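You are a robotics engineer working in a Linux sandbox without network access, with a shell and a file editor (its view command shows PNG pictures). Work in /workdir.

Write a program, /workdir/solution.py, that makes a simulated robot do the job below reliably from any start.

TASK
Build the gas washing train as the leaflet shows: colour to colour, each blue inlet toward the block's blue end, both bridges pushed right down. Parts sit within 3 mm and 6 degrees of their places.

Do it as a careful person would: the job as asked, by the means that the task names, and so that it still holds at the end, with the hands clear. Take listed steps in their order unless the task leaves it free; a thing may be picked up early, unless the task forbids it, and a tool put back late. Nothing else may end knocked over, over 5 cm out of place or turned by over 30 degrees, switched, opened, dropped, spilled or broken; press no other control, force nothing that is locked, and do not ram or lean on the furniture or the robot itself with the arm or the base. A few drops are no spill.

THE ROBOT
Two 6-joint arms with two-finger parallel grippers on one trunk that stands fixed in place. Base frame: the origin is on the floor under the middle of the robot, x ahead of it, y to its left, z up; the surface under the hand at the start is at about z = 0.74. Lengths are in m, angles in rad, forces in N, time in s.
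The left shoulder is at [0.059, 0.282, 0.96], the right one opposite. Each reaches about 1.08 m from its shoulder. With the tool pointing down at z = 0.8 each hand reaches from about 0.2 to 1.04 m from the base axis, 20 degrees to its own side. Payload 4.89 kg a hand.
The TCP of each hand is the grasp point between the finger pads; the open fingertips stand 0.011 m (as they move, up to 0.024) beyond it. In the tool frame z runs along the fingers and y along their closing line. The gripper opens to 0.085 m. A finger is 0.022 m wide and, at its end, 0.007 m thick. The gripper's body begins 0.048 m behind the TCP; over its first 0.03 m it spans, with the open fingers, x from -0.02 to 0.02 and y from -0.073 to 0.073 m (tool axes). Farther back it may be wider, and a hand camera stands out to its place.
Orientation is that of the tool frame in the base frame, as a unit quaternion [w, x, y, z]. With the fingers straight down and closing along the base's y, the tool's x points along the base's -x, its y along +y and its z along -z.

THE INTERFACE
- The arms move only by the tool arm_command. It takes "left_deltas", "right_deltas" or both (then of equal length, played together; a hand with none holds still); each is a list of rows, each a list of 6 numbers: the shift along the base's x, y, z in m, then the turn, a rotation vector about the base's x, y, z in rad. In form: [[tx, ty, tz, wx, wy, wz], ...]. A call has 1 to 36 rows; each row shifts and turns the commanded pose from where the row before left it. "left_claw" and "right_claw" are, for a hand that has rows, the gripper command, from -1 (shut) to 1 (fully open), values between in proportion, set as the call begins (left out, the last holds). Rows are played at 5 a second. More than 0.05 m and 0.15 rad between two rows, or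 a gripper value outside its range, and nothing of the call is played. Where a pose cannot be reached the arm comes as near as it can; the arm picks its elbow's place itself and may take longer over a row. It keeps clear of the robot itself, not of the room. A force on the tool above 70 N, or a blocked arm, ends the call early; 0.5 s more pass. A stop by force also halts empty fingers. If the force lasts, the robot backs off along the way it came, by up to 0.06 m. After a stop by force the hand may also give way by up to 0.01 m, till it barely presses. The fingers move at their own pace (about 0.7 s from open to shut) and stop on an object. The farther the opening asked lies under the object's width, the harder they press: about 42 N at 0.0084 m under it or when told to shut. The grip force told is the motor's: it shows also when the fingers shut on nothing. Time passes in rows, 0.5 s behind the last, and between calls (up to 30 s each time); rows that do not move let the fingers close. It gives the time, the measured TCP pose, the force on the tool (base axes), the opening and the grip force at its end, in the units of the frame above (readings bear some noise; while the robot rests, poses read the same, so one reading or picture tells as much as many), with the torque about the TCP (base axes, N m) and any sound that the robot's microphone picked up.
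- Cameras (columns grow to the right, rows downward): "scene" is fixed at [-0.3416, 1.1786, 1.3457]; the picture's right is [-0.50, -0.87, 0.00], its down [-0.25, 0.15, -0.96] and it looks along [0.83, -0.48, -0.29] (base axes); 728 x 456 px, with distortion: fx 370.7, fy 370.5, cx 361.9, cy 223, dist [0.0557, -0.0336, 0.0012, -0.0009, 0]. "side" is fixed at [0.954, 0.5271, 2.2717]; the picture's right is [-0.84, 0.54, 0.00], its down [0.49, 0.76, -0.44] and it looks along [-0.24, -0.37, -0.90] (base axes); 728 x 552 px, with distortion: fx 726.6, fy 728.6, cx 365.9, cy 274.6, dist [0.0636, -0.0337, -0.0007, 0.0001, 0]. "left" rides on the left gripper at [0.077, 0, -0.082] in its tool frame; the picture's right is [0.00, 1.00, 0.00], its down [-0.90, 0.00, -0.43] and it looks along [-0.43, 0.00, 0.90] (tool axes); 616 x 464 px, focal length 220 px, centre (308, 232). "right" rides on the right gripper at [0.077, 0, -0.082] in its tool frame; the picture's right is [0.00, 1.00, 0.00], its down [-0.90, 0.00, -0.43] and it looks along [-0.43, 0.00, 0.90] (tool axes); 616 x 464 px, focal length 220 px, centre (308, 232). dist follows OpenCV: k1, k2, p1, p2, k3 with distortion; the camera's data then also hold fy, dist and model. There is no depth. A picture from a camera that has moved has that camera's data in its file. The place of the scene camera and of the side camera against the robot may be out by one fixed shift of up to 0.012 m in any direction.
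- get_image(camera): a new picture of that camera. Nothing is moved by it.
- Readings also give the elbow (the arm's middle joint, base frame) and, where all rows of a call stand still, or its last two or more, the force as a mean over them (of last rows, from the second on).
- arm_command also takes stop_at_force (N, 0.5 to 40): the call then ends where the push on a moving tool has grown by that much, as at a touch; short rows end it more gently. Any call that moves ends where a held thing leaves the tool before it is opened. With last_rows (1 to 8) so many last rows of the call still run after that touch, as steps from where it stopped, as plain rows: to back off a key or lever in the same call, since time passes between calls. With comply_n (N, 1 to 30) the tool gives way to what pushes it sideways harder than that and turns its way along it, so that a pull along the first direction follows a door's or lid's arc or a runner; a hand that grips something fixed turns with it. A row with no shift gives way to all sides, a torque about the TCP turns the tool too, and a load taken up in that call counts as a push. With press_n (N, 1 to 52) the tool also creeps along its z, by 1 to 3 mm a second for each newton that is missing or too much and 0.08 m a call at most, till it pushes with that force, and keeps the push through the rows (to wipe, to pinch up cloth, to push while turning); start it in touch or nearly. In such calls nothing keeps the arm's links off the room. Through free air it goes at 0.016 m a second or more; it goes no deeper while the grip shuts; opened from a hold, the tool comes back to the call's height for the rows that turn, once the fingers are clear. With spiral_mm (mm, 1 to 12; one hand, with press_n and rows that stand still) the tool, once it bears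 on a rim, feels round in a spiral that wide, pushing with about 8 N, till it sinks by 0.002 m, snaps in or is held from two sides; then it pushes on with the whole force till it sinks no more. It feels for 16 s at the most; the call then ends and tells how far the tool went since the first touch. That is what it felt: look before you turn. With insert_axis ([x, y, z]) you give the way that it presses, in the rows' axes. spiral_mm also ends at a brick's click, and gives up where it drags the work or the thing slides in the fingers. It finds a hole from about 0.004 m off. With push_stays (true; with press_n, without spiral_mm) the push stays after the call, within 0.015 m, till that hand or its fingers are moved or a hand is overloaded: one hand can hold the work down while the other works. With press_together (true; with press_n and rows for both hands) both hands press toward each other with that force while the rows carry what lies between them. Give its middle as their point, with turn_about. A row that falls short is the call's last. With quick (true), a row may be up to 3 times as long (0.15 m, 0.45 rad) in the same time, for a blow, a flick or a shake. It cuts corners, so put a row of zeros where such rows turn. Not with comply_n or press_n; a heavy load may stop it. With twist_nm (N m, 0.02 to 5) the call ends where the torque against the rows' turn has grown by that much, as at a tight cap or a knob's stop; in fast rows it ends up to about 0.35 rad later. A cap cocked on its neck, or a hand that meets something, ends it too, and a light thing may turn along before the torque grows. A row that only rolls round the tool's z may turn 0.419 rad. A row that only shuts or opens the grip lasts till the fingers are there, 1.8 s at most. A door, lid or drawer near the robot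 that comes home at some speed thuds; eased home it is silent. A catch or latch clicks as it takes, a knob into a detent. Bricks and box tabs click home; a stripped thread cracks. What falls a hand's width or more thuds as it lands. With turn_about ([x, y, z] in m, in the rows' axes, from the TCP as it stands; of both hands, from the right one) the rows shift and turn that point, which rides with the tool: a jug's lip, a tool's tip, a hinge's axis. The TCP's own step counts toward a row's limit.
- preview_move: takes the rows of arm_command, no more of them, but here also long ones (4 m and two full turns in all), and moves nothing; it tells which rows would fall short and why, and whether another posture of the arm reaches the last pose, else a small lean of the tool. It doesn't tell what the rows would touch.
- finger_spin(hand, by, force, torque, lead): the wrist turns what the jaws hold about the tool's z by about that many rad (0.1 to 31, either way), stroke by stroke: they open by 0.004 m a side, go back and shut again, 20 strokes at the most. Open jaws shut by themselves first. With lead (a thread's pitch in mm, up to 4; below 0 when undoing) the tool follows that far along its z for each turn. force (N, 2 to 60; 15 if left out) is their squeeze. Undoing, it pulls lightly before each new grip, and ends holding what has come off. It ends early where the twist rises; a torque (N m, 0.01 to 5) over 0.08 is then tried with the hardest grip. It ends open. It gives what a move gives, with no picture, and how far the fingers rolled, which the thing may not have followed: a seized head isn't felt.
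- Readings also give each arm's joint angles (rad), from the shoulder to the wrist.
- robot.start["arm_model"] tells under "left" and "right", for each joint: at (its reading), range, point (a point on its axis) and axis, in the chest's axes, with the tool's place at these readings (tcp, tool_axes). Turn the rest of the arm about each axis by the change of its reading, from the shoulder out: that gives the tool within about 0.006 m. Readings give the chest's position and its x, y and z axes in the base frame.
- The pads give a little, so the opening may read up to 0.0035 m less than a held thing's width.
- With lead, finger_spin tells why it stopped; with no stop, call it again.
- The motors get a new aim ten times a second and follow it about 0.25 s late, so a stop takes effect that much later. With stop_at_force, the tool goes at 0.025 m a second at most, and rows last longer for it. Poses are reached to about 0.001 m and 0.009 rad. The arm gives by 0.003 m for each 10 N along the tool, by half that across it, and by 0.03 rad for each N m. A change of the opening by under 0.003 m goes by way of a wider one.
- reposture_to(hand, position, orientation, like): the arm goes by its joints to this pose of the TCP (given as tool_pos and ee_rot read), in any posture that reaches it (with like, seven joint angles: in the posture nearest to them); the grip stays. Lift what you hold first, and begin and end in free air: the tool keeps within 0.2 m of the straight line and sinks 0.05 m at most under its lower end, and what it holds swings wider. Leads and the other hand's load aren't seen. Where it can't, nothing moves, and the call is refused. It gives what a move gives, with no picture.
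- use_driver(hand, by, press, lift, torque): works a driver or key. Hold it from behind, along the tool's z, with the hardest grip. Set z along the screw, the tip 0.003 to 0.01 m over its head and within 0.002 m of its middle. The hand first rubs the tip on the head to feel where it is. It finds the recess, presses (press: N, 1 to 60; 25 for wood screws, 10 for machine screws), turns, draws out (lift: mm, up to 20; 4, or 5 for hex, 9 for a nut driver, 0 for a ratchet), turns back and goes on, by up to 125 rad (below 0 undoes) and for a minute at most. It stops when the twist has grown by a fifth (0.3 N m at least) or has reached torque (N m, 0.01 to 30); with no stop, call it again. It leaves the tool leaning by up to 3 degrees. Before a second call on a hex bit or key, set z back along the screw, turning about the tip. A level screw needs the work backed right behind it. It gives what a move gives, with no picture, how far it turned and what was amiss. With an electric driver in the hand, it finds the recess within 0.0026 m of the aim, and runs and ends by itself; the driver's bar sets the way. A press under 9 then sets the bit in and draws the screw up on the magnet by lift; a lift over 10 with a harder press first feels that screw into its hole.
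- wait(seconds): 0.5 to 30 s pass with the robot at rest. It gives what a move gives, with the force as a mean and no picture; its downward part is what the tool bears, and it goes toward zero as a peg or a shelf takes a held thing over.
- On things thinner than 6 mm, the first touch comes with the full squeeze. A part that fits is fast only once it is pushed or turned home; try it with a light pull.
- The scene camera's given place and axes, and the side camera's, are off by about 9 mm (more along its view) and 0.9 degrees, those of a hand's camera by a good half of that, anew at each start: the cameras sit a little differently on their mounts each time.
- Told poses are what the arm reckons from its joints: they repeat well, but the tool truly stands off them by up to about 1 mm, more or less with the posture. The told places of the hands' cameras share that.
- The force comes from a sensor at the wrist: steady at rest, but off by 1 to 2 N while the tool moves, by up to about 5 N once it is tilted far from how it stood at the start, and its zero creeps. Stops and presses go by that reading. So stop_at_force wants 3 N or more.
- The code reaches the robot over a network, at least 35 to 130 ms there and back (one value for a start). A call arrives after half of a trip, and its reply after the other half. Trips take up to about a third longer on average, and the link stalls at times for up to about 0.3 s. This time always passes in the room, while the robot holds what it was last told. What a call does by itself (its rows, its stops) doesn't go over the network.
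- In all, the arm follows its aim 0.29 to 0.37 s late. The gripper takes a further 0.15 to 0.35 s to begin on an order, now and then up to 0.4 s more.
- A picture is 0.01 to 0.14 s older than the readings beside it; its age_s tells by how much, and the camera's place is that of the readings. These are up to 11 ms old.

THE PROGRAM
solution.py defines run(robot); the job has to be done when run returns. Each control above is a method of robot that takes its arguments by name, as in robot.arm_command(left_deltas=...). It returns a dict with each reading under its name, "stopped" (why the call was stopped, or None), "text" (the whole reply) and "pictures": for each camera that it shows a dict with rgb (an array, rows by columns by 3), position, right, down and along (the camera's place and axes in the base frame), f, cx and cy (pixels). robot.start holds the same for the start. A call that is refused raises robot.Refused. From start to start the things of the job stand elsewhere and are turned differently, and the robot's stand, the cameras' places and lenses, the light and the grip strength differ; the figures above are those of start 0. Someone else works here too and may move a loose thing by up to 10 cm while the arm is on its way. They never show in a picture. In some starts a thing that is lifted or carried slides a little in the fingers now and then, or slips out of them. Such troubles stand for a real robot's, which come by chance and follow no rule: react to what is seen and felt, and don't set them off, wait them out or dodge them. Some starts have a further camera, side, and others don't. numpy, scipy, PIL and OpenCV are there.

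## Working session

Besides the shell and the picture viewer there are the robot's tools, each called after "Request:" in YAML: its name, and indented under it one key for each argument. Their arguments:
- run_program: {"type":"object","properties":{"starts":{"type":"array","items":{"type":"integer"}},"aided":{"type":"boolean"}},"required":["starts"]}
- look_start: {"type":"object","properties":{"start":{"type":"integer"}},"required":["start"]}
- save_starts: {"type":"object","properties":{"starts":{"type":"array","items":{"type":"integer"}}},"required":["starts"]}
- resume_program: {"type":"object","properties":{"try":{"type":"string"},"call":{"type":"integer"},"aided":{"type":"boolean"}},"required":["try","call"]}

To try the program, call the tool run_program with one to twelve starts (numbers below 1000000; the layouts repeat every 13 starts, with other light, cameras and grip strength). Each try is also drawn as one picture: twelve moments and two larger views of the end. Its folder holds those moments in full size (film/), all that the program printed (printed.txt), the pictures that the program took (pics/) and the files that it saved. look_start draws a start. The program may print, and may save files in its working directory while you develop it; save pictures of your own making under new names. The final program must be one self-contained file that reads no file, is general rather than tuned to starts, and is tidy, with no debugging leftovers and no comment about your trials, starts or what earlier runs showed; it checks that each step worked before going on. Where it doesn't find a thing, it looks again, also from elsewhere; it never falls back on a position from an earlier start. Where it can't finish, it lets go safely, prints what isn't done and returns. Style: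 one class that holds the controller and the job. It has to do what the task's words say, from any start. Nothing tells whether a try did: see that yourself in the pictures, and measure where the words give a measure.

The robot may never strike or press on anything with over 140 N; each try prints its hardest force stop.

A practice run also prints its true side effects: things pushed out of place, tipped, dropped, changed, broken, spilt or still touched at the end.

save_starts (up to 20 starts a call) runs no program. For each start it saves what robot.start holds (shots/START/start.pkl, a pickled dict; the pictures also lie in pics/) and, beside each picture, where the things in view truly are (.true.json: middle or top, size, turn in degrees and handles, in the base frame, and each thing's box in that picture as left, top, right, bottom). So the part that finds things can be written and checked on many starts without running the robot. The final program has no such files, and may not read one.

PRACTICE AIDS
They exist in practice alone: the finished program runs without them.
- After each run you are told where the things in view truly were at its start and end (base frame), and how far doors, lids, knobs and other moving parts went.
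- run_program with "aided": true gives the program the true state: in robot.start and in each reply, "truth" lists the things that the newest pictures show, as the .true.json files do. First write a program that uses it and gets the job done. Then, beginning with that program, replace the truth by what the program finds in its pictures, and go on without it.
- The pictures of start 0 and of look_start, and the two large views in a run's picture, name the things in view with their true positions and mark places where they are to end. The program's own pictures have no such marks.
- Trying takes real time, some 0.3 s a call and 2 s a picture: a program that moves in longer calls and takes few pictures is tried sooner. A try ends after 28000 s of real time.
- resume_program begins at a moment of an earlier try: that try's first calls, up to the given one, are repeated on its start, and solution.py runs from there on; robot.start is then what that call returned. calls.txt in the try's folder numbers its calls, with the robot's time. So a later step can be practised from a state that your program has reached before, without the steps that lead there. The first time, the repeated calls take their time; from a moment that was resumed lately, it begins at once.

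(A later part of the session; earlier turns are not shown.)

View /workdir/v/a.png

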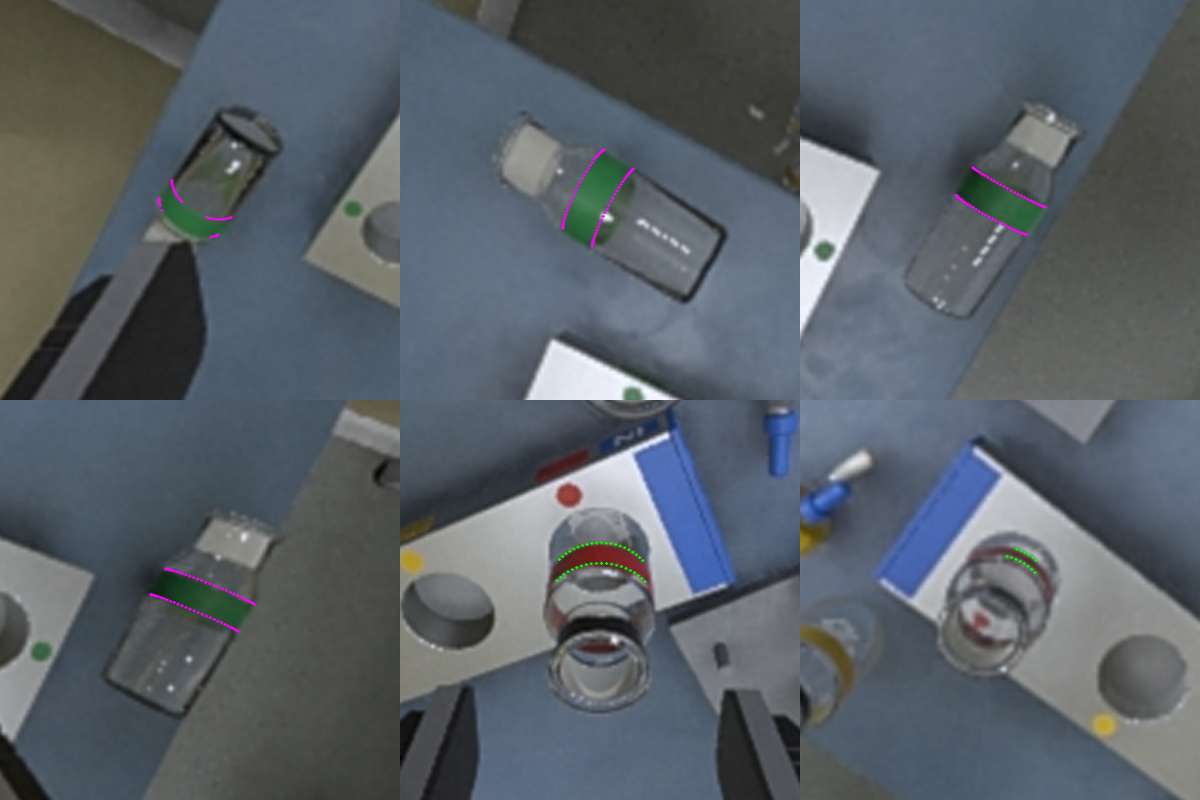

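```bash
cd /workdir; ls dev; wc -l dev/{core,kin,parts,search,space,main}.py; cat dev/core.py
```

```text
__pycache__
build.py
core.py
devrun.py
du.py
ed.py
fin.py
kin.py
main.py
mock.py
models0.py
mont.py
n.sh
parts.py
search.py
space.py
t1.py
t10.py
t11.py
t12.py
t13.py
t14.py
t15.py
t16.py
t17.py
t2.py
t3.py
t4.py
t5.py
t6.py
t7.py
t8.py
t9.py
truth.py
xl.py
  303 dev/core.py
   63 dev/kin.py
  107 dev/parts.py
  180 dev/search.py
  202 dev/space.py
  886 dev/main.py
 1741 total
import functools
import itertools
from types import SimpleNamespace as Record

import cv2
import numpy as np
from scipy import ndimage
from scipy.spatial.transform import Rotation

X, Y, Z = np.eye(3)
MM = 0.001
FREE = 1.0


def frame(rotation=np.eye(3), position=(0, 0, 0)):
    pose = np.eye(4)
    pose[:3, :3] = rotation
    pose[:3, 3] = position
    return pose


def turn(vector):
    return Rotation.from_rotvec(vector).as_matrix()


def shift(vector):
    return frame(position=vector)


def twist(six):
    return frame(turn(six[3:]), six[:3])


def upright(position, yaw):
    return frame(turn(Z * yaw), position)


def yaw_of(pose):
    return np.arctan2(pose[1, 0], pose[0, 0])


def tilt_of(pose):
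    return np.arccos(np.clip(pose[2, 2], -1, 1))


def invert(pose):
    return np.linalg.inv(pose)


def apply(pose, points):
    return np.asarray(points) @ pose[:3, :3].T + pose[:3, 3]


def unit(vectors):
    vectors = np.asarray(vectors, float)
    return vectors / (np.linalg.norm(vectors, axis=-1, keepdims=True) + 1e-12)


def ring(count):
    angles = np.arange(count) * 2 * np.pi / count
    return np.c_[np.cos(angles), np.sin(angles), np.zeros(count)]


def solid(points, sides, skin, pose, tone=None, clear=False):
    """A convex piece: its corners, its faces, closer bounds with bevels, and points spread over its surface."""
    normals = np.vstack([ring(sides), Z, -Z, unit(ring(8) + Z), unit(ring(8) - Z), ring(4) @ turn(Z * np.pi / 4)])
    points, normals = apply(pose, points), normals @ pose[:3, :3].T
    centre, bounds = (points.min(0) + points.max(0)) / 2, np.c_[normals, -(points @ normals.T).max(0)]
    return Record(points=points, planes=bounds[:sides + 2], bounds=bounds, skin=apply(pose, skin), tone=tone,
                  clear=clear, centre=centre, radius=np.linalg.norm(points - centre, axis=1).max())


def lathe(profile, x=0.0, y=0.0, z=0.0, lean=0.0, tone=None, clear=False):
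    """A round piece from (radius, height) pairs in millimetres, its axis leaning toward x."""
    radii, heights = np.array(profile).T * MM
    points = np.vstack([ring(36) * radius + Z * height for radius, height in zip(radii, heights)])
    skin = np.vstack([ring(int(radii.max() / MM) + 2) * np.interp(height, heights, radii) + Z * height
                      for height in np.linspace(heights[0], heights[-1], int(np.ptp(heights) / (6 * MM)) + 2)])
    return solid(points, 12, skin, frame(turn(Y * np.radians(lean)), np.array([x, y, z]) * MM), tone, clear)


def box(xs, ys, zs, pose=np.eye(4)):
    points = np.array(list(itertools.product(xs, ys, zs))) * MM
    return solid(points, 4, points, pose)


def edge_marks(corners, tone=None, normal=Z, closed=True, step=4.0):
    """Samples of a flat outline that runs anticlockwise round its normal: point, way out, normal."""
    corners = np.array(corners, float)
    rows = []
    for a, b in list(zip(corners, np.roll(corners, -1, 0)))[:None if closed else -1]:
        count = max(1, int(np.linalg.norm(b - a) / step))
        out = unit(np.cross(b - a, normal))
        rows += [np.r_[(a + (b - a) * (i + 0.5) / count) * MM, out, normal] for i in range(count)]
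    return Record(rows=np.array(rows), tone=tone)


def rectangle_marks(xs, ys, z, tone=None, step=4.0):
    return edge_marks([(xs[i], ys[j], z) for i, j in ((0, 0), (1, 0), (1, 1), (0, 1))], tone, step=step)


def circle_marks(x, y, z, radius, tone=None, count=24):
    out = ring(count)
    return Record(rows=np.c_[(out * radius + (x, y, z)) * MM, out, np.tile(Z, (count, 1))], tone=tone)


def band_marks(radius, zs, tone, count=72):
    out = ring(count)
    rows = [np.c_[(out * radius + Z * z) * MM, np.tile(way, (count, 1)), out] for z, way in zip(zs, (-Z, Z))]
    return Record(rows=np.vstack(rows), tone=tone)


def ramp(values, low, high):
    return np.clip((values - low) / (high - low), 0, 1)


def white_gains(rgb):
    pixels = cv2.blur(rgb, (5, 5)).reshape(-1, 3).astype(np.float32)
    top, low = pixels.max(1), pixels.min(1)
    pixels = pixels[(top < 245) & (top > 60) & (top - low < 0.22 * top)]
    if len(pixels) < 500:
        return np.ones(3, np.float32)
    bright = pixels[pixels[:, 1] >= np.quantile(pixels[:, 1], 0.85)]
    white = np.median(bright, axis=0)
    return np.clip(white.mean() / white, 0.85, 1.18).astype(np.float32)


def tone_maps(image):
    hue, sat, val = cv2.split(cv2.cvtColor(cv2.GaussianBlur(image, (0, 0), 0.6), cv2.COLOR_RGB2HSV))
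    lit = ramp(sat * val, 12, 24)

    def near(middle, width):
        return ramp(np.abs((hue - middle + 180) % 360 - 180), width + 8, width)

    maps = {"red": near(2, 14) * ramp(sat, 0.28, 0.45) * lit,
            "yellow": near(47, 10) * ramp(sat, 0.36, 0.52) * ramp(sat * val, 40, 70),
            "green": near(135, 28) * ramp(sat, 0.18, 0.33) * lit,
            "blue": near(226, 11) * ramp(sat, 0.42, 0.54) * lit,
            "white": ramp(sat, 0.3, 0.2) * ramp(val, 70, 130) * ramp(image[..., 0] / (image[..., 2] + 1), 0.9, 0.98)}
    return {tone: values.astype(np.float32) for tone, values in maps.items()}


def sample(image, pixels):
    shape = pixels.shape[:-1]
    flat = pixels.reshape(-1, 2).astype(np.float32)
    padded = np.zeros((-(-len(flat) // 512) * 512, 2), np.float32)
    padded[:len(flat)] = flat
    values = cv2.remap(image, padded.reshape(-1, 512, 2), None, cv2.INTER_LINEAR)
    return values.reshape(len(padded), *image.shape[2:])[:len(flat)].reshape(shape + image.shape[2:])


def camera_pose(view):
    return view.told @ view.trim


def project(view, local):
    depth = np.maximum(local[..., 2:], 0.01)
    return local[..., :2] / depth * view.focal + view.centre


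def pixels_of(view, points):
    return project(view, apply(invert(camera_pose(view)), points))


def hidden(eye, points, parts, skip=None):
    """Which points have an opaque solid of the parts between themselves and the eye."""
    result = np.zeros(len(points), bool)
    for part in parts:
        back = invert(part.pose)
        start, rays = apply(back, eye), (points - eye) @ part.pose[:3, :3]
        lengths = np.linalg.norm(rays, axis=1)
        for body in part.solids:
            if body.clear or body is skip:
                continue
            to_centre = body.centre - start
            along = rays @ to_centre / lengths
            close = np.flatnonzero(to_centre @ to_centre - along ** 2 < body.radius ** 2)
            if not len(close):
                continue
            height = body.planes[:, :3] @ start + body.planes[:, 3] + 0.3 * MM
            slope = rays[close] @ body.planes[:, :3].T
            crossing = -height / np.where(np.abs(slope) < 1e-9, 1e-9, slope)
            enter = np.where(slope < -1e-9, crossing, 0).max(1)
            leave = np.where(slope >= -1e-9, crossing, 9).min(1)
            result[close] |= (enter < leave) & (enter < 1 - 0.5 * MM / lengths[close])
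    return result


def outlines(part, view, others):
    """Visible edge samples of a part: (tone, points in the base frame, pixels, normals in the picture)."""
    camera = camera_pose(view)
    eye, to_camera = camera[:3, 3], invert(camera) @ part.pose
    groups = []
    for body in part.solids:
        local = apply(to_camera, body.points)
        if body.tone is None or local[:, 2].min() < 0.02:
            continue
        flat = project(view, local)
        order = cv2.convexHull(flat.astype(np.float32), returnPoints=False)[:, 0]
        order = np.r_[order, order[0]]
        steps = np.diff(flat[order], axis=0)
        run = np.r_[0, np.cumsum(np.linalg.norm(steps, axis=1) + 1e-9)]
        count = int(np.clip(run[-1] / 2.0, 8, 70))
        at = (np.arange(count) + 0.5) * run[-1] / count
        side = np.searchsorted(run, at) - 1
        share = ((at - run[side]) / (run[side + 1] - run[side]))[:, None]
        points = body.points[order[side]] * (1 - share) + body.points[order[side + 1]] * share
        groups.append((body, body.tone, points, unit(steps[side][:, ::-1] * (1, -1))))
    for marks in part.marks:
        points, out, normal = np.split(marks.rows, 3, axis=1)
        facing = np.sum(unit(apply(invert(part.pose), eye) - points) * normal, axis=1) > 0.25
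        facing &= apply(to_camera, points)[:, 2] > 0.03
        points, out, normal = points[facing], out[facing], normal[facing]
        here, across, along = (project(view, apply(to_camera, points + step * MM))
                               for step in (0, out, np.cross(normal, out)))
        normals = unit((along - here)[:, ::-1] * (1, -1))
        normals *= np.sign(np.sum(normals * (across - here), axis=1, keepdims=True))
        groups.append((None, marks.tone, points, normals))
    found = []
    for body, tone, points, normals in groups:
        if not len(points):
            continue
        points = apply(part.pose, points)
        pixels = pixels_of(view, points)
        keep = sample(view.open, pixels) > 0.99
        keep[keep] = ~hidden(eye, points[keep], others + [part] * (part.kind != "bottle"), body)
        if keep.any():
            found.append((tone, points[keep], pixels[keep], normals[keep]))
    return found


def find_edges(view, tone, pixels, normals, reach):
    """Along each normal, the offset in pixels of the best edge of that tone, and its strength."""
    offsets = np.arange(-reach - 2.5, reach + 2.51, 0.5)
    line = pixels[:, None] + normals[:, None] * offsets[:, None]
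    colours = sample(view.image, line)
    contrast = np.linalg.norm(colours[:, 7:-3] - colours[:, 3:-7], axis=2)
    strength = contrast / (contrast + 25)
    if tone not in (None, "any"):
        inside = sample(view.maps[tone], line)
        drop = inside[:, 2:-8] - inside[:, 8:-2]
        if tone == "white":
            brighter = colours[:, 3:-7].min(2) > colours[:, 7:-3].min(2)
            drop = np.maximum(drop, 0.7 * inside[:, 2:-8] * brighter)
        strength = strength * np.clip(drop, 0, 1)
    best = np.argmax(strength * np.exp(-0.5 * (offsets[5:-5] / (reach + 0.5)) ** 2), axis=1)
    rows = np.arange(len(best))
    window = colours[rows[:, None], best[:, None] + np.arange(11)]
    slopes = np.diff(window, axis=1)
    slopes = np.maximum(np.einsum("nkc,nc->nk", slopes, unit(slopes[:, 3:7].sum(1))), 0)
    slopes = np.maximum(slopes - 0.3 * slopes[:, 2:8].max(1, keepdims=True), 0) * (0.3, 0.7, 1, 1, 1, 1, 1, 1, 0.7, 0.3)
    fine = slopes @ (np.arange(10) - 4.5) / (slopes.sum(1) + 1e-6) * 0.5
    return offsets[best + 5] + fine, strength[rows, best]


def refine(parts, views, others=(), reaches=(5, 3, 2, 1.5), trim=None):
    """Fits the parts' poses to the edges in the views; with trim, a camera's mount too.

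    part.slack holds how far each of its six freedoms may go, in the axes part.basis.
    Each part gets .support, the share of its visible outline that lies on an edge."""
    count = 6 * len(parts) + 6
    slack = np.concatenate([part.slack for part in parts] + [[6 * MM] * 3 + [0.012] * 3])
    stiffness = 1 / np.maximum(slack, 1e-7) ** 2
    total = np.zeros(count)
    for reach in reaches:
        rows, misses, weights, owners = [], [], [], []
        for view in views:
            camera = camera_pose(view)
            for index, part in enumerate(parts):
                rest = [other for other in list(parts) + list(others) if other is not part]
                basis = part.pose @ part.basis
                for tone, points, pixels, normals in outlines(part, view, rest):
                    miss, strength = find_edges(view, tone, pixels, normals, reach)
                    local = apply(invert(camera), points)
                    pull = np.c_[normals, -np.sum(normals * local[:, :2], axis=1) / local[:, 2]]
                    pull *= view.focal / local[:, 2:]
                    own = pull @ camera[:3, :3].T @ basis[:3, :3]
                    row = np.zeros((len(points), count))
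                    row[:, 6 * index:6 * index + 6] = np.c_[own, np.cross(apply(invert(basis), points), own)]
                    if view.trim is trim:
                        row[:, -6:] = -np.c_[pull, np.cross(local, pull)]
                    rows.append(row)
                    misses.append(miss)
                    weights.append(ramp(strength, 0.12, 0.45) * (0.6 if tone in ("white", "any", None) else 1))
                    owners.append(np.full(len(points), index))
        if not rows:
            for part in parts:
                part.support, part.samples = 0.0, 0
            return
        rows, misses, weights, owners = (np.concatenate(a) for a in (rows, misses, weights, owners))
        step = np.zeros(count)
        for scale in np.array([1.0, 0.6, 0.4, 0.3, 0.3]) * reach:
            robust = weights / (1 + ((misses - rows @ step) / scale) ** 2) ** 2
            step = np.linalg.solve(rows.T @ (rows * robust[:, None]) + np.diag(stiffness),
                                   rows.T @ (robust * misses) - stiffness * total)
        total += step
        on_edge = (np.abs(misses - rows @ step) < 1.0) & (weights > 0.2)
        for index, part in enumerate(parts):
            part.pose = part.pose @ part.basis @ twist(step[6 * index:6 * index + 6]) @ invert(part.basis)
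            part.samples = int(np.sum(owners == index))
            part.support = on_edge[owners == index].sum() / max(part.samples, 1)
        if trim is not None:
            trim[:] = trim @ twist(step[-6:])
```

```bash
cd /workdir; cat dev/kin.py dev/parts.py
```

```text
from core import *


def arm_of(model, chest):
    """Link lengths of an arm, and the mirror that makes a right arm of it."""
    points, axes = np.array(model["point"]) + chest, np.array(model["axis"])
    across = axes[1]

    def planar(a, b):
        return np.linalg.norm(np.cross(b - a, across))

    tcp = np.array(model["tcp"]) + chest
    tool_z = np.array(model["tool_axes"])[:, 2]
    wrist_link = np.linalg.norm(np.cross(points[6] - points[5], tool_z))
    hand = (tcp - points[5]) @ tool_z
    mirror = np.array([1.0, axes[0][2], 1.0])
    return Record(base=points[0] * mirror, mirror=mirror, offset=abs((points[5] - points[0]) @ across),
                  upper=planar(points[1], points[3]), fore=planar(points[3], points[4]),
                  wrist=wrist_link, hand=hand, limits=np.delete(np.array(model["range"]), 2, 0))


def joints_for(arm, poses):
    """Joint angles for tool poses, elbow up; not-a-number where a pose is out of reach."""
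    tool_x, tool_z = poses[..., :3, 0] * arm.mirror, poses[..., :3, 2] * arm.mirror
    wrist = poses[..., :3, 3] * arm.mirror - arm.hand * tool_z - arm.base
    with np.errstate(invalid="ignore"):
        pan = np.arctan2(wrist[..., 1], wrist[..., 0]) - np.arcsin(arm.offset / np.hypot(wrist[..., 0], wrist[..., 1]))
        out = np.stack([np.cos(pan), np.sin(pan), 0 * pan], -1)
        across = np.cross(Z, out)
        link = unit(np.cross(tool_z, across))
        reach = np.sum((wrist - arm.wrist * link) * out, -1)
        rise = (wrist - arm.wrist * link)[..., 2]
        elbow = np.arccos((reach ** 2 + rise ** 2 - arm.upper ** 2 - arm.fore ** 2) / (2 * arm.upper * arm.fore))
        lift = np.arctan2(reach, rise) - np.arctan2(arm.fore * np.sin(elbow), arm.upper + arm.fore * np.cos(elbow))
        pitch = np.arctan2(-link[..., 2], np.sum(link * out, -1))
        swing = np.arccos(np.sum(tool_z * across, -1))
        roll = np.arctan2(np.sum(tool_x * np.cross(link, tool_z), -1), -np.sum(tool_x * link, -1))
    return np.stack([pan, lift, elbow, lift + elbow - pitch, swing, roll], -1)


def arm_shape(arm, joints):
    """Tool poses, and the places of shoulder, elbow (two sides), forearm end, wrist corner and wrist."""
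    pan, lift, elbow, bend, swing, roll = np.moveaxis(joints[..., None], -2, 0)
    out = np.concatenate([np.cos(pan), np.sin(pan), 0 * pan], -1)
    across = np.cross(Z, out)
    pitch = lift + elbow - bend
    link = np.cos(pitch) * out - np.sin(pitch) * Z
    knee = arm.base + arm.upper * (np.sin(lift) * out + np.cos(lift) * Z)
    end = knee + arm.fore * (np.sin(lift + elbow) * out + np.cos(lift + elbow) * Z)
    side = arm.offset * across
    wrist = end + side + arm.wrist * link
    tool_z = np.cos(swing) * across + np.sin(swing) * np.cross(across, link)
    tool_x = -np.cos(roll) * link + np.sin(roll) * np.cross(link, tool_z)
    tool_x, tool_z, tcp = (vector * arm.mirror for vector in (tool_x, tool_z, wrist + arm.hand * tool_z))
    poses = np.zeros(joints.shape[:-1] + (4, 4))
    poses[..., :3, :] = np.stack([tool_x, np.cross(tool_z, tool_x), tool_z, tcp], -1)
    poses[..., 3, 3] = 1
    return poses, np.stack([arm.base + side, knee + side, knee, end, end + side, wrist], -2) * arm.mirror


def finger_reach(width):
    """How far the fingertips stand beyond the TCP at an opening."""
    return np.sqrt(0.0575 ** 2 - (width / 2 - 0.0057) ** 2) - 0.033
from kin import *

COLOURS = ("red", "yellow", "green")
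TONES = COLOURS + ("blue", "white")
TABLE = 0.74
SURVEY_HEIGHT = 0.32
CARRY_HEIGHT = 0.12
BACK_OFF = 0.075
PATIENCE = 14
MOST_LEAN = 1.6
CAMERA_MOUNT = frame(turn(Y * -0.445) @ turn(Z * np.pi / 2), (0.077, 0, -0.082))
BRIDGE_SEAT = 38.5
STEP_SCALE = np.array([1, 1, 1, 0.2, 0.2, 0.2])
PITCH, BLOCK_TOP, SOCKET_FLOOR = 76, 34, 9
BOTTLE_TOP, NIPPLE_X, NIPPLE_TOP, SLEEVE_X = 105.7, 17, 52, 21
DIP_TUBE = {"red": 45, "yellow": 85, "green": 85}
ANY_POSE = np.full(6, FREE)
TOLERANCE = np.array([2.8 * MM, 2.8 * MM, 0.09, 0.09])
STANDING = np.array([FREE, FREE, 0.3 * MM, 0, 0, FREE])


def moved(part, pose, slack=None):
    """A copy of a part to try another pose with."""
    return Record(**{**vars(part), "pose": pose, "slack": part.slack if slack is None else np.array(slack, float)})


def new_part(kind, solids, marks=(), colour=None, **more):
    part = Record(kind=kind, colour=colour, name=f"{colour} {kind}" if colour else kind, solids=solids,
                  marks=list(marks), pose=None, basis=np.eye(4), slack=np.array(ANY_POSE), support=0.0, samples=0)
    vars(part).update(more, skin=np.pad(np.vstack([body.skin for body in solids]), ((0, 0), (0, 1))))
    return part


def block_model():
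    top = BLOCK_TOP
    marks = [edge_marks([(-106, -38, top), (122, -38, top), (122, 38, top), (-106, 38, top)], closed=False),
             edge_marks([(-106.2, -35, top), (-106.2, 35, top)], "blue", closed=False, step=3)]
    for index, colour in enumerate(COLOURS):
        x = (index - 1) * PITCH
        marks += [circle_marks(x, 0, top, 21.5), circle_marks(x, -29.7, top, 5.2, colour, 16)]
    return new_part("block", [box((-126, 122), (-38, 38), (0, top))], marks, slack=STANDING, needs=0.8)


def rack_model():
    solids = [box((-62.5, 62.5), (-85, 85), (0, 12)), box((-62.5, -6.5), (-85, 85), (82, 100))]
    solids += [box((-62.5, -6.5), ys, (12, 82)) for ys in ((-85, -79), (79, 85))]
    solids += [lathe([(3, 12), (3, 34)], x=43.5, y=y, clear=True) for y in (-61, -19, 19, 61)]
    marks = [rectangle_marks((-62.5, -6.5), (-85, 85), 100),
             edge_marks([(-6.5, -85, 12), (62.5, -85, 12), (62.5, 85, 12), (-6.5, 85, 12)], closed=False)]
    marks += [circle_marks(-34.5, y, 100, 13) for y in (-56, 0, 56)]
    return new_part("rack", solids, marks, slack=STANDING, needs=0.7)


def leaflet_model():
    corners = np.array([(-210, -96, 3), (210, -96, 3), (210, 45, 263), (-210, 45, 263)])
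    slope = unit(corners[2] - corners[1])
    sheet = frame(np.c_[X, slope, np.cross(X, slope)], corners[:2].mean(0) * MM)
    solids = [box((-212, 212), (0, 299), (-6, 0), pose=sheet), box((-210, 210), (-96, 96), (0, 2))]
    marks = [edge_marks(corners, "white", sheet[:3, 2], step=12)]
    return new_part("leaflet", solids, marks, slack=STANDING, needs=0.6)


def probes(tone, weight, *rings):
    """Places that should (weight above 0) or should not show a tone, as rings of x, radius, z and count."""
    points = np.vstack([ring(count) * radius + (x, 0, z) for x, radius, z, count in rings]) * MM
    return Record(tone=tone, points=points, weight=weight / len(points))


def bottle_model(colour):
    solids = [lathe([(20.8, 0), (20.8, 76)]), lathe([(17, 76), (17, BOTTLE_TOP)])]
    signs = [probes(colour, 1, (0, 20.8, 61, 16)), probes(colour, -0.5, (0, 0, 61, 1)),
             probes(colour, -0.7, (0, 33, 61, 8), (0, 20.8, 40, 8), (0, 20.8, 82, 8))]
    return new_part("bottle", solids, [band_marks(20.8, (53.2, 68.5), colour)], colour, signs=signs, tone=colour,
                    anchor=np.array([0, 0, 61 * MM]), blob=14 * MM, needs=0.45, settled=(FREE, FREE, 0.3 * MM, 0, 0, 0),
                    entries=(0.033,), play=1.2 * MM, pushed=(0, 0), home=14 * MM, limits=(1.6 * MM, 2 * MM, 0.05, 0.05))


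def head_model(colour):
    nipple = [(3.87, NIPPLE_TOP - 1.8), (2.9, NIPPLE_TOP - 0.3)]
    solids = [lathe([(16.8, 0), (16.8, 14), (14.8, 15.9)], tone=colour),
              lathe([(10.3, -21), (11.8, -18), (12.25, 0)], tone="white"),
              lathe([(3.87, 32)] + nipple, x=NIPPLE_X, tone="white"),
              lathe([(3.87, 35.5)] + nipple, x=-NIPPLE_X, tone="blue"),
              lathe([(5.95, 30.3), (5.95, 35.5)], x=-NIPPLE_X, tone="blue"),
              lathe([(4.5 if colour == "green" else 3.2, -DIP_TUBE[colour]), (3.2, -21)], clear=True)]
    for side in (-1, 1):
        solids += [lathe([(4, 0), (4, 17)], x=side * 4.5, z=16, lean=side * 45, clear=True),
                   lathe([(4, 26.5), (4, 32)], x=side * NIPPLE_X, clear=True)]
    signs = [probes(colour, 1, (0, 13, 8, 8)), probes(colour, -0.5, (0, 9, -8, 4), (0, 9, 24, 4), (0, 24, 8, 8)),
             probes("blue", 1, (-NIPPLE_X, 0, 33, 1), (-NIPPLE_X, 0, 40, 1), (-NIPPLE_X, 0, 47, 1)),
             probes("blue", -0.7, (-NIPPLE_X, 13, 40, 4)),
             probes("white", 0.3, (NIPPLE_X, 0, 37, 1), (NIPPLE_X, 0, 47, 1)), probes("white", 0.3, (0, 7, -12, 4))]
    return new_part("head", solids, (), colour, signs=signs, tone=colour, anchor=np.array([0, 0, 8 * MM]),
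                    blob=7 * MM, needs=0.52, settled=(FREE, FREE, FREE, 0.004, 0.004, FREE),
                    entries=((DIP_TUBE[colour] + 14) * MM, 0.028), play=1 * MM, pushed=(5 * MM, 18 * MM), home=8 * MM,
                    limits=(2.8 * MM, 2 * MM, 0.05, 0.04))


def bridge_model():
    solids = [lathe([(7.6, 0), (7.6, 18.7), (6.0, 20.4)], x=side * SLEEVE_X, tone="red") for side in (-1, 1)]
    solids += [lathe([(4.5, 19), (4.5, 40)], x=side * SLEEVE_X, clear=True) for side in (-1, 1)]
    solids += [lathe([(4.5, -22), (4.5, 22)], z=41.3, lean=90, clear=True)]
    signs = [probes("red", 1, *[(side * SLEEVE_X, 3, z, 3) for side in (-1, 1) for z in (4, 15)]),
             probes("red", -1, *[(side * SLEEVE_X, 15, 9.5, 6) for side in (-1, 1)])]
    return new_part("bridge", solids, signs=signs, tone="red", anchor=np.array([SLEEVE_X, 0, 9.5]) * MM,
                    blob=4 * MM, needs=0.6, settled=(FREE, FREE, FREE, 0.003, FREE, FREE), entries=(0.02,),
                    play=0.6 * MM, pushed=(-FREE, 16 * MM), home=4.5 * MM, limits=(1.5 * MM, 2 * MM, 0.06, 0.05))
```

```bash
cd /workdir; cat dev/search.py dev/space.py
```

```text
from parts import *


def new_view(picture, trim, gains):
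    """A hand camera's picture with its colour maps; .open is 1 where the picture may be used."""
    image = picture["rgb"].astype(np.float32) * gains
    axes = Rotation.from_matrix(np.c_[picture["right"], picture["down"], picture["along"]]).as_matrix()
    return Record(told=frame(axes, picture["position"]), trim=trim, image=image, maps=tone_maps(image),
                  open=np.pad(np.ones(np.subtract(image.shape[:2], 8), np.float32), 4), focal=picture["f"],
                  centre=np.array([picture["cx"], picture["cy"]]) - 0.5)


def mask_out(view, spheres, margin):
    local = apply(invert(camera_pose(view)), spheres[:, :3])
    ahead = local[:, 2] > 0.03
    radii = (spheres[ahead, 3] + margin) * view.focal / local[ahead, 2] + 3
    for pixel, radius in zip(project(view, local[ahead]).round().astype(int).tolist(), radii.astype(int).tolist()):
        cv2.circle(view.open, pixel, radius, 0, -1)


def new_grid(low, high, step):
    return Record(low=np.array(low[:2], float), step=step,
                  size=tuple(np.ceil((np.array(high[:2]) - low[:2]) / step).astype(int)))


def plan_map(view, image, grid, z):
    """The picture as it falls on the level z; rows run along y and columns along x."""
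    to_camera = invert(camera_pose(view))
    local = np.c_[to_camera[:3, :2] * grid.step, apply(to_camera, np.r_[grid.low, z])]
    lens = np.array([[view.focal, 0, view.centre[0]], [0, view.focal, view.centre[1]], [0, 0, 1]])
    return cv2.warpPerspective(image, lens @ local, grid.size, flags=cv2.INTER_LINEAR | cv2.WARP_INVERSE_MAP)


def worth(view):
    """How much each pixel tells about the table top: nothing where it looks level or shows the gripper."""
    rows, columns = np.indices(view.open.shape)
    rays = unit(np.dstack([columns - view.centre[0], rows - view.centre[1], np.full(rows.shape, view.focal)]))
    return (view.open * ramp(-rays @ camera_pose(view)[2, :3], 0.3, 0.6)).astype(np.float32)


def peaks(scores, spread, count):
    """Indices of the highest local maxima, the best first."""
    found = np.argwhere((scores == ndimage.maximum_filter(scores, spread)) & (scores > 0))
    return found[np.argsort(-scores[tuple(found.T)])[:count]]


def standing_guesses(part, views, low, high, count=4):
    """Likely poses of a thing that stands on the table, from the edges and colours of its marks."""
    grid, fine = new_grid(low, high, 5 * MM), new_grid(np.array(low) - 1.25 * MM, high, 2.5 * MM)
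    weights = [worth(view) for view in views]
    border = 50
    levels = {}

    def level(z, tone):
        if (z, tone) not in levels:
            total, seen = 0.0, 0.0
            for view, weight in zip(views, weights):
                share = plan_map(view, weight, grid, TABLE + z)
                if tone:
                    values = plan_map(view, view.maps[tone], fine, TABLE + z)
                    values = cv2.resize(cv2.dilate(values, np.ones((3, 3))), grid.size, interpolation=cv2.INTER_AREA)
                else:
                    plan = plan_map(view, view.image, fine, TABLE + z)
                    along_x, along_y = (cv2.Sobel(plan, -1, *order) / 4 for order in ((1, 0), (0, 1)))
                    doubled = np.dstack([(along_x ** 2 - along_y ** 2).sum(2), 2 * (along_x * along_y).sum(2)])
                    doubled /= np.linalg.norm(doubled, axis=2, keepdims=True) + 25 ** 2
                    values = cv2.resize(cv2.GaussianBlur(doubled, (0, 0), 1), grid.size, interpolation=cv2.INTER_AREA)
                    values = values[..., 0] + 1j * values[..., 1]
                total, seen = total + values * share, seen + share
            levels[z, tone] = np.pad(total / (seen + 0.5), border)
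        return levels[z, tone]

    probes = []
    for marks in part.marks:
        for point, out, _ in marks.rows[::4].reshape(-1, 3, 3):
            if abs(out[2]) < 0.01 or abs(out[0]) < 0.01:
                probes.append((point, np.arctan2(out[1], out[0]), level(round(point[2], 2), None)))
            if marks.tone:
                inside = point - out * (5 * MM)
                probes.append((inside, None, level(round(inside[2], 2), marks.tone)))
    yaws = np.radians(np.arange(0, 360, 4))
    scores = np.zeros((len(yaws),) + grid.size[::-1], np.float32)
    for score, yaw in zip(scores, yaws):
        for point, angle, values in probes:
            column, row = np.round(turn(Z * yaw) @ point / grid.step).astype(int)[:2] + border
            window = values[row:row + grid.size[1], column:column + grid.size[0]]
            score += window if angle is None else (window * np.complex64(np.exp(-2j * (angle + yaw)))).real
    return [upright(np.r_[grid.low + np.array([column, row]) * grid.step, TABLE], yaws[index])
            for index, row, column in peaks(scores, 9, count)]


def hit_heights(view, parts):
    """For each pixel, the height at which its ray first meets an opaque solid of the parts."""
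    camera = camera_pose(view)
    heights = np.zeros(view.open.shape, np.float32)
    for part in parts:
        for body in part.solids:
            if body.clear:
                continue
            flat = pixels_of(view, apply(part.pose, body.points))
            low, high = (np.clip(corner, 0, heights.shape[::-1]).astype(int) for corner in (flat.min(0), flat.max(0) + 2))
            rows, columns = np.mgrid[low[1]:high[1], low[0]:high[0]]
            rays = np.stack([columns - view.centre[0], rows - view.centre[1], 0 * rows + view.focal], -1) @ camera[:3, :3].T
            planes = body.planes @ invert(part.pose)
            slope = (rays @ planes[:, :3].T).astype(np.float32)
            crossing = -np.float32(planes @ camera[:, 3]) / np.where(np.abs(slope) < 1e-6, 1e-6, slope)
            enter = np.where(slope < -1e-6, crossing, 0).max(2)
            hit = enter < np.where(slope >= -1e-6, crossing, 9).min(2)
            window = heights[low[1]:high[1], low[0]:high[0]]
            window[:] = np.maximum(window, hit * (camera[2, 3] + enter * rays[..., 2]))
    return heights


def tone_volume(views, screens, low, high):
    """How strongly the views that see a place show each tone there; cells are indexed by z, y and x."""
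    grid = new_grid(low, high, 3 * MM)
    levels = np.arange(low[2], high[2], grid.step)
    totals = np.zeros((len(levels),) + grid.size[::-1] + (len(TONES) + 1,), np.float32)
    for view in views:
        layers = np.dstack([view.maps[tone] for tone in TONES] + [np.ones_like(view.open)]) * worth(view)[..., None]
        heights = hit_heights(view, screens)
        for total, z in zip(totals, levels):
            total += plan_map(view, layers, grid, z) * (plan_map(view, heights, grid, z) < z)[..., None]
    tones = {tone: totals[..., index] / (totals[..., -1] + 0.7) for index, tone in enumerate(TONES)}
    return Record(low=np.array(low, float), step=grid.step, tones=tones)


def orientations(kind):
    if kind == "bottle":
        return np.array([turn(axis * np.pi / 2) for axis in ring(24)])
    angles = [(yaw, tilt, spin - yaw) for tilt in np.arange(0, 121, 10)
              for yaw in np.linspace(0, 360, int(36 * np.sin(np.radians(tilt))) + 1, endpoint=False)
              for spin in np.arange(0, 360, 12)]
    return Rotation.from_euler("ZYZ", angles, degrees=True).as_matrix()


def sign_scores(part, volume, rotations, origins):
    scores = 0.0
    for sign in part.signs:
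        points = sign.points @ np.swapaxes(rotations, 1, 2) + origins[:, None]
        cells = np.moveaxis((points - volume.low) / volume.step, 2, 0)[::-1]
        scores = scores + sign.weight * ndimage.map_coordinates(volume.tones[sign.tone], cells, order=1).sum(1)
    return scores


def upright_guesses(part, volume, z, count):
    """Likely poses of a part that stands upright with its origin at the height z."""
    level = int(round((z + part.anchor[2] - volume.low[2]) / volume.step))
    if not 0 <= level < len(volume.tones[part.tone]):
        return []
    plan = ndimage.gaussian_filter(volume.tones[part.tone][level], part.blob / volume.step)
    cells = np.argwhere(plan > (0.015 if part.kind == "bottle" else 0.3))
    origins = np.c_[volume.low[:2] + cells[:, ::-1] * volume.step, np.full(len(cells), z)]
    yaws = np.arange(0, 2 * np.pi, 9 if part.kind == "bottle" else 0.2)
    scores = np.zeros(plan.shape + yaws.shape)
    for index, yaw in enumerate(yaws):
        scores[cells[:, 0], cells[:, 1], index] = sign_scores(part, volume, turn(Z * yaw)[None], origins)
    return [upright(np.r_[volume.low[:2] + np.array([column, row]) * volume.step, z], yaws[index])
            for row, column, index in peaks(scores, 9, count)]


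def tumbled_guesses(part, volume, table, count):
    """Likely poses of a part that lies or leans: its orientations are tried round each blob of its colour."""
    coarse = ndimage.uniform_filter(volume.tones[part.tone], 2)[::2, ::2, ::2]
    blobs = peaks(ndimage.gaussian_filter(coarse, part.blob / volume.step / 2, mode="constant"), 3, count + 4)
    rotations = orientations(part.kind)
    drops = (part.skin[:, :3] @ rotations[:, 2].T).min(0)
    nudges = np.array(list(itertools.product((-1, 0, 1), repeat=3))) * part.blob * 0.45
    found = []
    for blob in volume.low + (2 * blobs[:, ::-1] - 0.5) * volume.step:
        origins = blob - rotations @ part.anchor
        scores = sign_scores(part, volume, rotations, origins) - (origins[:, 2] + drops < table - 12 * MM)
        best = np.repeat(np.argsort(-scores)[:150], len(nudges))
        origins = origins[best] + np.resize(nudges, (len(best), 3))
        scores = sign_scores(part, volume, rotations[best], origins) - (origins[:, 2] + drops[best] < table - 6 * MM)
        for _ in range(3):
            index = np.argmax(scores)
            found.append((scores[index], frame(rotations[best[index]], origins[index])))
            scores[np.einsum("nij,ij->n", rotations[best], rotations[best[index]]) > 2.7] = -9
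    return [pose for score, pose in sorted(found, key=lambda entry: -entry[0])[:count] if score > 0.1]
from search import *

OPEN = 0.0852


def beads(start, end, count, radius, xs=(0,)):
    """Spheres along a line in the tool's y-z plane, in millimetres."""
    return [(x, y, z, radius) for y, z in np.linspace(start, end, count) for x in xs]


GRIPPER_BODY = np.array(beads((0, -120), (0, -210), 5, 41) + beads((-6, -99), (6, -99), 2, 23, (82,))
                        + beads((0, -110), (0, -110), 1, 17, (52,)) + beads((-6, -102), (6, -102), 2, 21, (-37,))) * MM
FINGER_SPAN = np.array(beads((-46, 0), (46, 0), 2, 22) + beads((-55, -45), (55, -45), 3, 28)) * MM


def finger_spheres(width):
    """One finger's linkage and its mirror image: x, y, z and radius in the tool frame."""
    half, tip = width / 2 / MM, finger_reach(width) / MM
    knuckle = np.array([55, -63]) + np.array([7, -24]) * width / OPEN
    joint, heel = (half + 7.5, tip - 44.5), (half + 25.5, tip - 51)
    finger = (beads((half, tip), (half + 7.5, tip), 2, 0, np.linspace(-11, 11, 5))
              + beads((half + 3.75, tip - 3.75), (half + 3.75, tip - 33.75), 7, 3.75, np.linspace(-7.3, 7.3, 4))
              + beads((half + 7, tip - 13), (half + 7, tip - 38), 4, 6.5, (-1.5, 1.5))
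              + beads((13.2, -77.5), joint, 7, 6.5, (-13, -4.5, 4.5, 13))
              + beads(knuckle, heel, 5, 6.5, (-7, 7)) + beads(joint, heel, 3, 6.5, (-7, 7))
              + beads((30, -84), knuckle, 4, 7, (-6.5, 6.5)))
    finger = np.array(finger) * MM
    return np.vstack([finger, finger * (1, -1, 1, 1)])


@functools.lru_cache(64)
def gripper_spheres(width):
    palm = beads((-13, -61), (13, -61), 3, 11, (-9, 9)) + beads((-27, -84), (27, -84), 4, 16, (-8, 8))
    return np.vstack([finger_spheres(width), np.array(palm) * MM, GRIPPER_BODY])


def placed(poses, spheres):
    """Spheres given in a moving frame, at each of its poses."""
    centres = spheres[:, :3] @ np.swapaxes(poses[:, :3, :3], 1, 2) + poses[:, None, :3, 3]
    return np.dstack([centres, np.broadcast_to(spheres[:, 3], centres.shape[:2])])


def link_spheres(skeleton):
    """Spheres of shoulder and upper arm (8), forearm (8) and wrist (4)."""
    links = ((0, 1, 8, 0.062), (2, 3, 8, 0.052), (4, 5, 4, 0.05))
    centres = np.concatenate([np.linspace(skeleton[:, a], skeleton[:, b], count, axis=1)
                              for a, b, count, _ in links], axis=1)
    radii = np.concatenate([[radius] * count for _, _, count, radius in links])
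    return np.dstack([centres, np.broadcast_to(radii, centres.shape[:2])])


def gaps_between(first, second):
    distances = np.linalg.norm(first[:, :, None, :3] - second[:, None, :, :3], axis=3)
    return (distances - first[:, :, None, 3] - second[:, None, :, 3]).min((1, 2))


def obstacles_of(parts, skip=()):
    """For each part its bounding box, and the bounding planes of its pieces."""
    obstacles = []
    for part in parts:
        bodies = [body for body in part.solids if not any(body is other for other in skip)]
        corners = apply(part.pose, np.vstack([body.points for body in bodies]))
        obstacles.append(Record(low=corners.min(0)[:, None], high=corners.max(0)[:, None],
                                pieces=[(body.bounds @ invert(part.pose)).astype(np.float32) for body in bodies]))
    return obstacles


def piece_gaps(spheres, obstacles, far=0.03):
    """For each piece of the obstacles and each set of spheres, the least gap between them, up to far."""
    columns = np.ascontiguousarray(spheres.reshape(-1, 4).T, np.float32)
    lows, highs = columns[:3] - (columns[3] + far), columns[:3] + (columns[3] + far)
    rows = [np.full(len(spheres), far)]
    for obstacle in obstacles:
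        near = np.flatnonzero(np.all((lows < obstacle.high) & (highs > obstacle.low), axis=0))
        sets, starts = np.unique(near // spheres.shape[1], return_index=True)
        chosen = columns[:, near]
        for planes in obstacle.pieces:
            rows.append(rows[0].copy())
            if len(near):
                gaps = (planes[:, :3] @ chosen[:3] + planes[:, 3:]).max(0) - chosen[3]
                rows[-1][sets] = np.minimum(np.minimum.reduceat(gaps, starts), far)
    return np.array(rows)


def clearance(spheres, obstacles, floor=-np.inf, far=0.03):
    """For each set of spheres, the least gap to the obstacles and the floor, up to far."""
    return np.minimum(piece_gaps(spheres, obstacles, far).min(0), (spheres[..., 2] - spheres[..., 3]).min(1) - floor)


def step_between(start, end):
    """Shift and rotation vector, in base axes, from one pose to another."""
    rotation = end[..., :3, :3] @ np.swapaxes(start[..., :3, :3], -1, -2)
    return np.concatenate([end[..., :3, 3] - start[..., :3, 3], Rotation.from_matrix(rotation).as_rotvec()], -1)


def straight(start, end, stride):
    step = step_between(start, end)
    count = int(np.ceil(max(np.linalg.norm(step[:3]) / stride, np.linalg.norm(step[3:]) / (3 * stride), 1)))
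    return np.array([frame(turn(step[3:] * share) @ start[:3, :3], start[:3, 3] + step[:3] * share)
                     for share in np.linspace(0, 1, count + 1)])


def sweep(arm, start, end, stride):
    """Tool poses along a straight line in joint space."""
    poses = arm_shape(arm, np.linspace(start, end, 9))[0]
    steps = step_between(poses[:-1], poses[1:])
    longest = max(np.linalg.norm(steps[:, :3], axis=1).max(), np.linalg.norm(steps[:, 3:], axis=1).max() / 3.2)
    return arm_shape(arm, np.linspace(start, end, int(8 * longest / stride) + 2))[0]


def tool_down(yaw, pitch=0.0):
    return turn(Z * yaw) @ np.diag([-1.0, 1.0, -1.0]) @ turn(Y * pitch)


def share_seen(part, poses, width):
    """For each gripping pose, how much of the part's coloured pieces the hand's camera sees beside the fingers."""
    fingers = placed(invert(CAMERA_MOUNT)[None], finger_spheres(width))[0]
    sizes = np.cos((fingers[:, 3] + 3 * MM) / np.linalg.norm(fingers[:, :3], axis=1))
    spots = np.vstack([body.points[::9] for body in part.solids if body.tone] or [ring(12) * 0.0208 + part.anchor])
    sights = unit(placed(invert(poses @ CAMERA_MOUNT), np.pad(spots, ((0, 0), (0, 1))))[..., :3])
    return np.array([np.mean((sight @ unit(fingers[:, :3]).T < sizes).all(1) & (sight[:, 2] > 0.7)) for sight in sights])


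def handle(part, held, width, azimuths, options, fits=True, axes=np.eye(3)):
    """Ways to grip a round piece of a part, as tool poses in the part's frame.

    An option is a tilt from the piece's axis, the place (x, z) of the grip, how far the fingertips
    reach past it, how far the pads stand aside, and a cost. Grips that foul the part are left out."""
    poses, frames, costs = [], [], []
    for (tilt, x, z, depth, aside, cost), azimuth, side in itertools.product(options, azimuths, (0, np.pi)):
        grip = frame(axes @ turn(Z * np.radians(azimuth)), (x * MM, 0, z * MM))
        reach = (aside * MM, 0, depth * MM - finger_reach(width))
        poses.append(grip @ frame(turn(Y * np.radians(tilt + 180))) @ upright(reach, side))
        frames.append(grip)
        costs.append(cost + (part.kind == "bridge") * 0.6 * lean_of(poses[-1]))
    poses = np.array(poses)
    rest = obstacles_of([moved(part, np.eye(4))], [part.solids[index] for index in held])
    gaps = clearance(placed(poses, gripper_spheres(width)), rest)
    for back in (0, 0.015, 0.03, 0.05):
        gaps = np.minimum(gaps, clearance(placed(poses @ shift(-Z * back), gripper_spheres(width + 8 * MM)), rest))
    keep = gaps > 1.2 * MM
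    seen = share_seen(part, poses[keep], width)
    costs = np.array(costs)[keep] + 0.5 * ramp(gaps[keep], 4 * MM, 0) + ramp(seen, 0.5, 0)
    return Record(width=width, poses=poses[keep], frames=np.array(frames)[keep], costs=costs, fits=fits & (seen > 0.25))


def handles_of(part):
    """A part's grips; those without .fits only serve to stand it up or to move it aside."""
    around = np.arange(0, 360, 10)
    if part.kind == "bottle":
        options = [(tilt, 0, z, 9, 0, cost) for tilt in (0, 12, 24, 36, 48, 60, 90) for z, cost in ((60, 0), (66, 0.1))]
        return [handle(part, (0,), 0.0416, around[::2], options)]
    if part.kind == "head":
        options = [(0, 0, 8, 5.5, 0, 0), (12, 0, 9.5, 5, 0, 0.1)]
        options += [(tilt, 0, 9, 5.5, 0, 0.1) for tilt in (24, 35, 45)] + [(55, 0, 10, 5.5, 0, 0.1)]
        options += [(tilt, 0, 11.5, 6, 0, 0.1) for tilt in (65, 75, 90)]
        options += [(tilt, 0, 8, 6, 0, 0.4) for tilt in (55, 65, 75, 90, 105, 120)]
        around, cap = np.arange(0, 360, 15), handle(part, (0,), 0.0336, around, options)
        outlet = [(tilt, NIPPLE_X, 43, 6, 0, 1.2) for tilt in (0, 25, 45, 65, 90, 115)]
        inlet = [(tilt, -NIPPLE_X, z, 6, 0, 1.3) for tilt, z in ((0, 44), (25, 46), (45, 48), (65, 48), (90, 48))]
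        plug = [(tilt, 0, -14, 5, 0, 0.6) for tilt in (90, 110, 130, 150)]
        tube = [(tilt, 0, z, 4.5, 0, 1.2 - z / 80) for tilt in (45, 65, 90, 115, 135)
                for z in range(-35, 5 - DIP_TUBE[part.colour], -16)]
        return [cap, handle(part, (2, 9), 0.0077, around, outlet), handle(part, (3,), 0.0077, around, inlet),
                handle(part, (1,), 0.0243, around, plug, False), handle(part, (5,), 0.0064, around, tube, False)]
    bow = [(90 + lean, 0, 41, 7, 0, abs(lean) / 40) for lean in (0, 12, -12, 24, -24, 45, -45)]
    sleeve = [(tilt, x, 12, 5, 0, 0.8) for tilt in (15, 30, 45, 60, 75, 90) for x in (-SLEEVE_X, SLEEVE_X)]
    both = [(tilt, 0, 11, 4.5, 0, 0.6) for tilt in (0, 15, 30, 45, 60, 75, 90)]
    both += [(tilt, 0, 11.5, 0, aside, 0.7) for tilt in (45, 60) for aside in (-3, 3)]
    return [handle(part, (4,), 0.009, np.arange(-60, 61, 10), bow, axes=turn(Y * -np.pi / 2)),
            handle(part, (0, 1), 0.0571, (90, 270), both), handle(part, (0, 1), 0.0152, np.arange(0, 360, 15), sleeve)]


def tightness(gaps):
    """The cost of passing things at these gaps."""
    return np.where(gaps > 1 * MM, 2 * ramp(gaps, 9 * MM, 0) ** 2, np.inf)


def lean_of(poses):
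    return np.arccos(np.clip(-poses[..., 2, 2], -1, 1))


def resting_turns(part):
    """The orientations, apart from yaw, in which a part is left on the table: a head lies, a lying bridge may."""
    axis, rotation = part.pose[:3, 2], part.pose[:3, :3]
    if part.kind == "head":
        level = unit(axis * (1, 1, 0)) + Z * (0.0 if part.colour == "red" else 0.14)
        return [Rotation.align_vectors([unit(level)], [axis])[0].as_matrix() @ rotation]
    return [np.eye(3)] + [turn(X * 1.71 * np.sign(rotation[2, 1]))] * int(part.kind == "bridge" and axis[2] < 0.5)


def span(first, second, rise):
    """The upright pose above the middle between two points, its x along their line."""
    return upright((first + second) / 2 + Z * rise, np.arctan2(*(second - first)[1::-1]))


def near_pose(pose, seat):
    """Whether a part has found its way into a place, though it may not sit right yet."""
    if pose is None or seat is None:
        return False
    offset = invert(seat) @ pose
    return np.hypot(*offset[:2, 3]) < 5 * MM and abs(offset[2, 3]) < 14 * MM and tilt_of(offset) < 0.2
```

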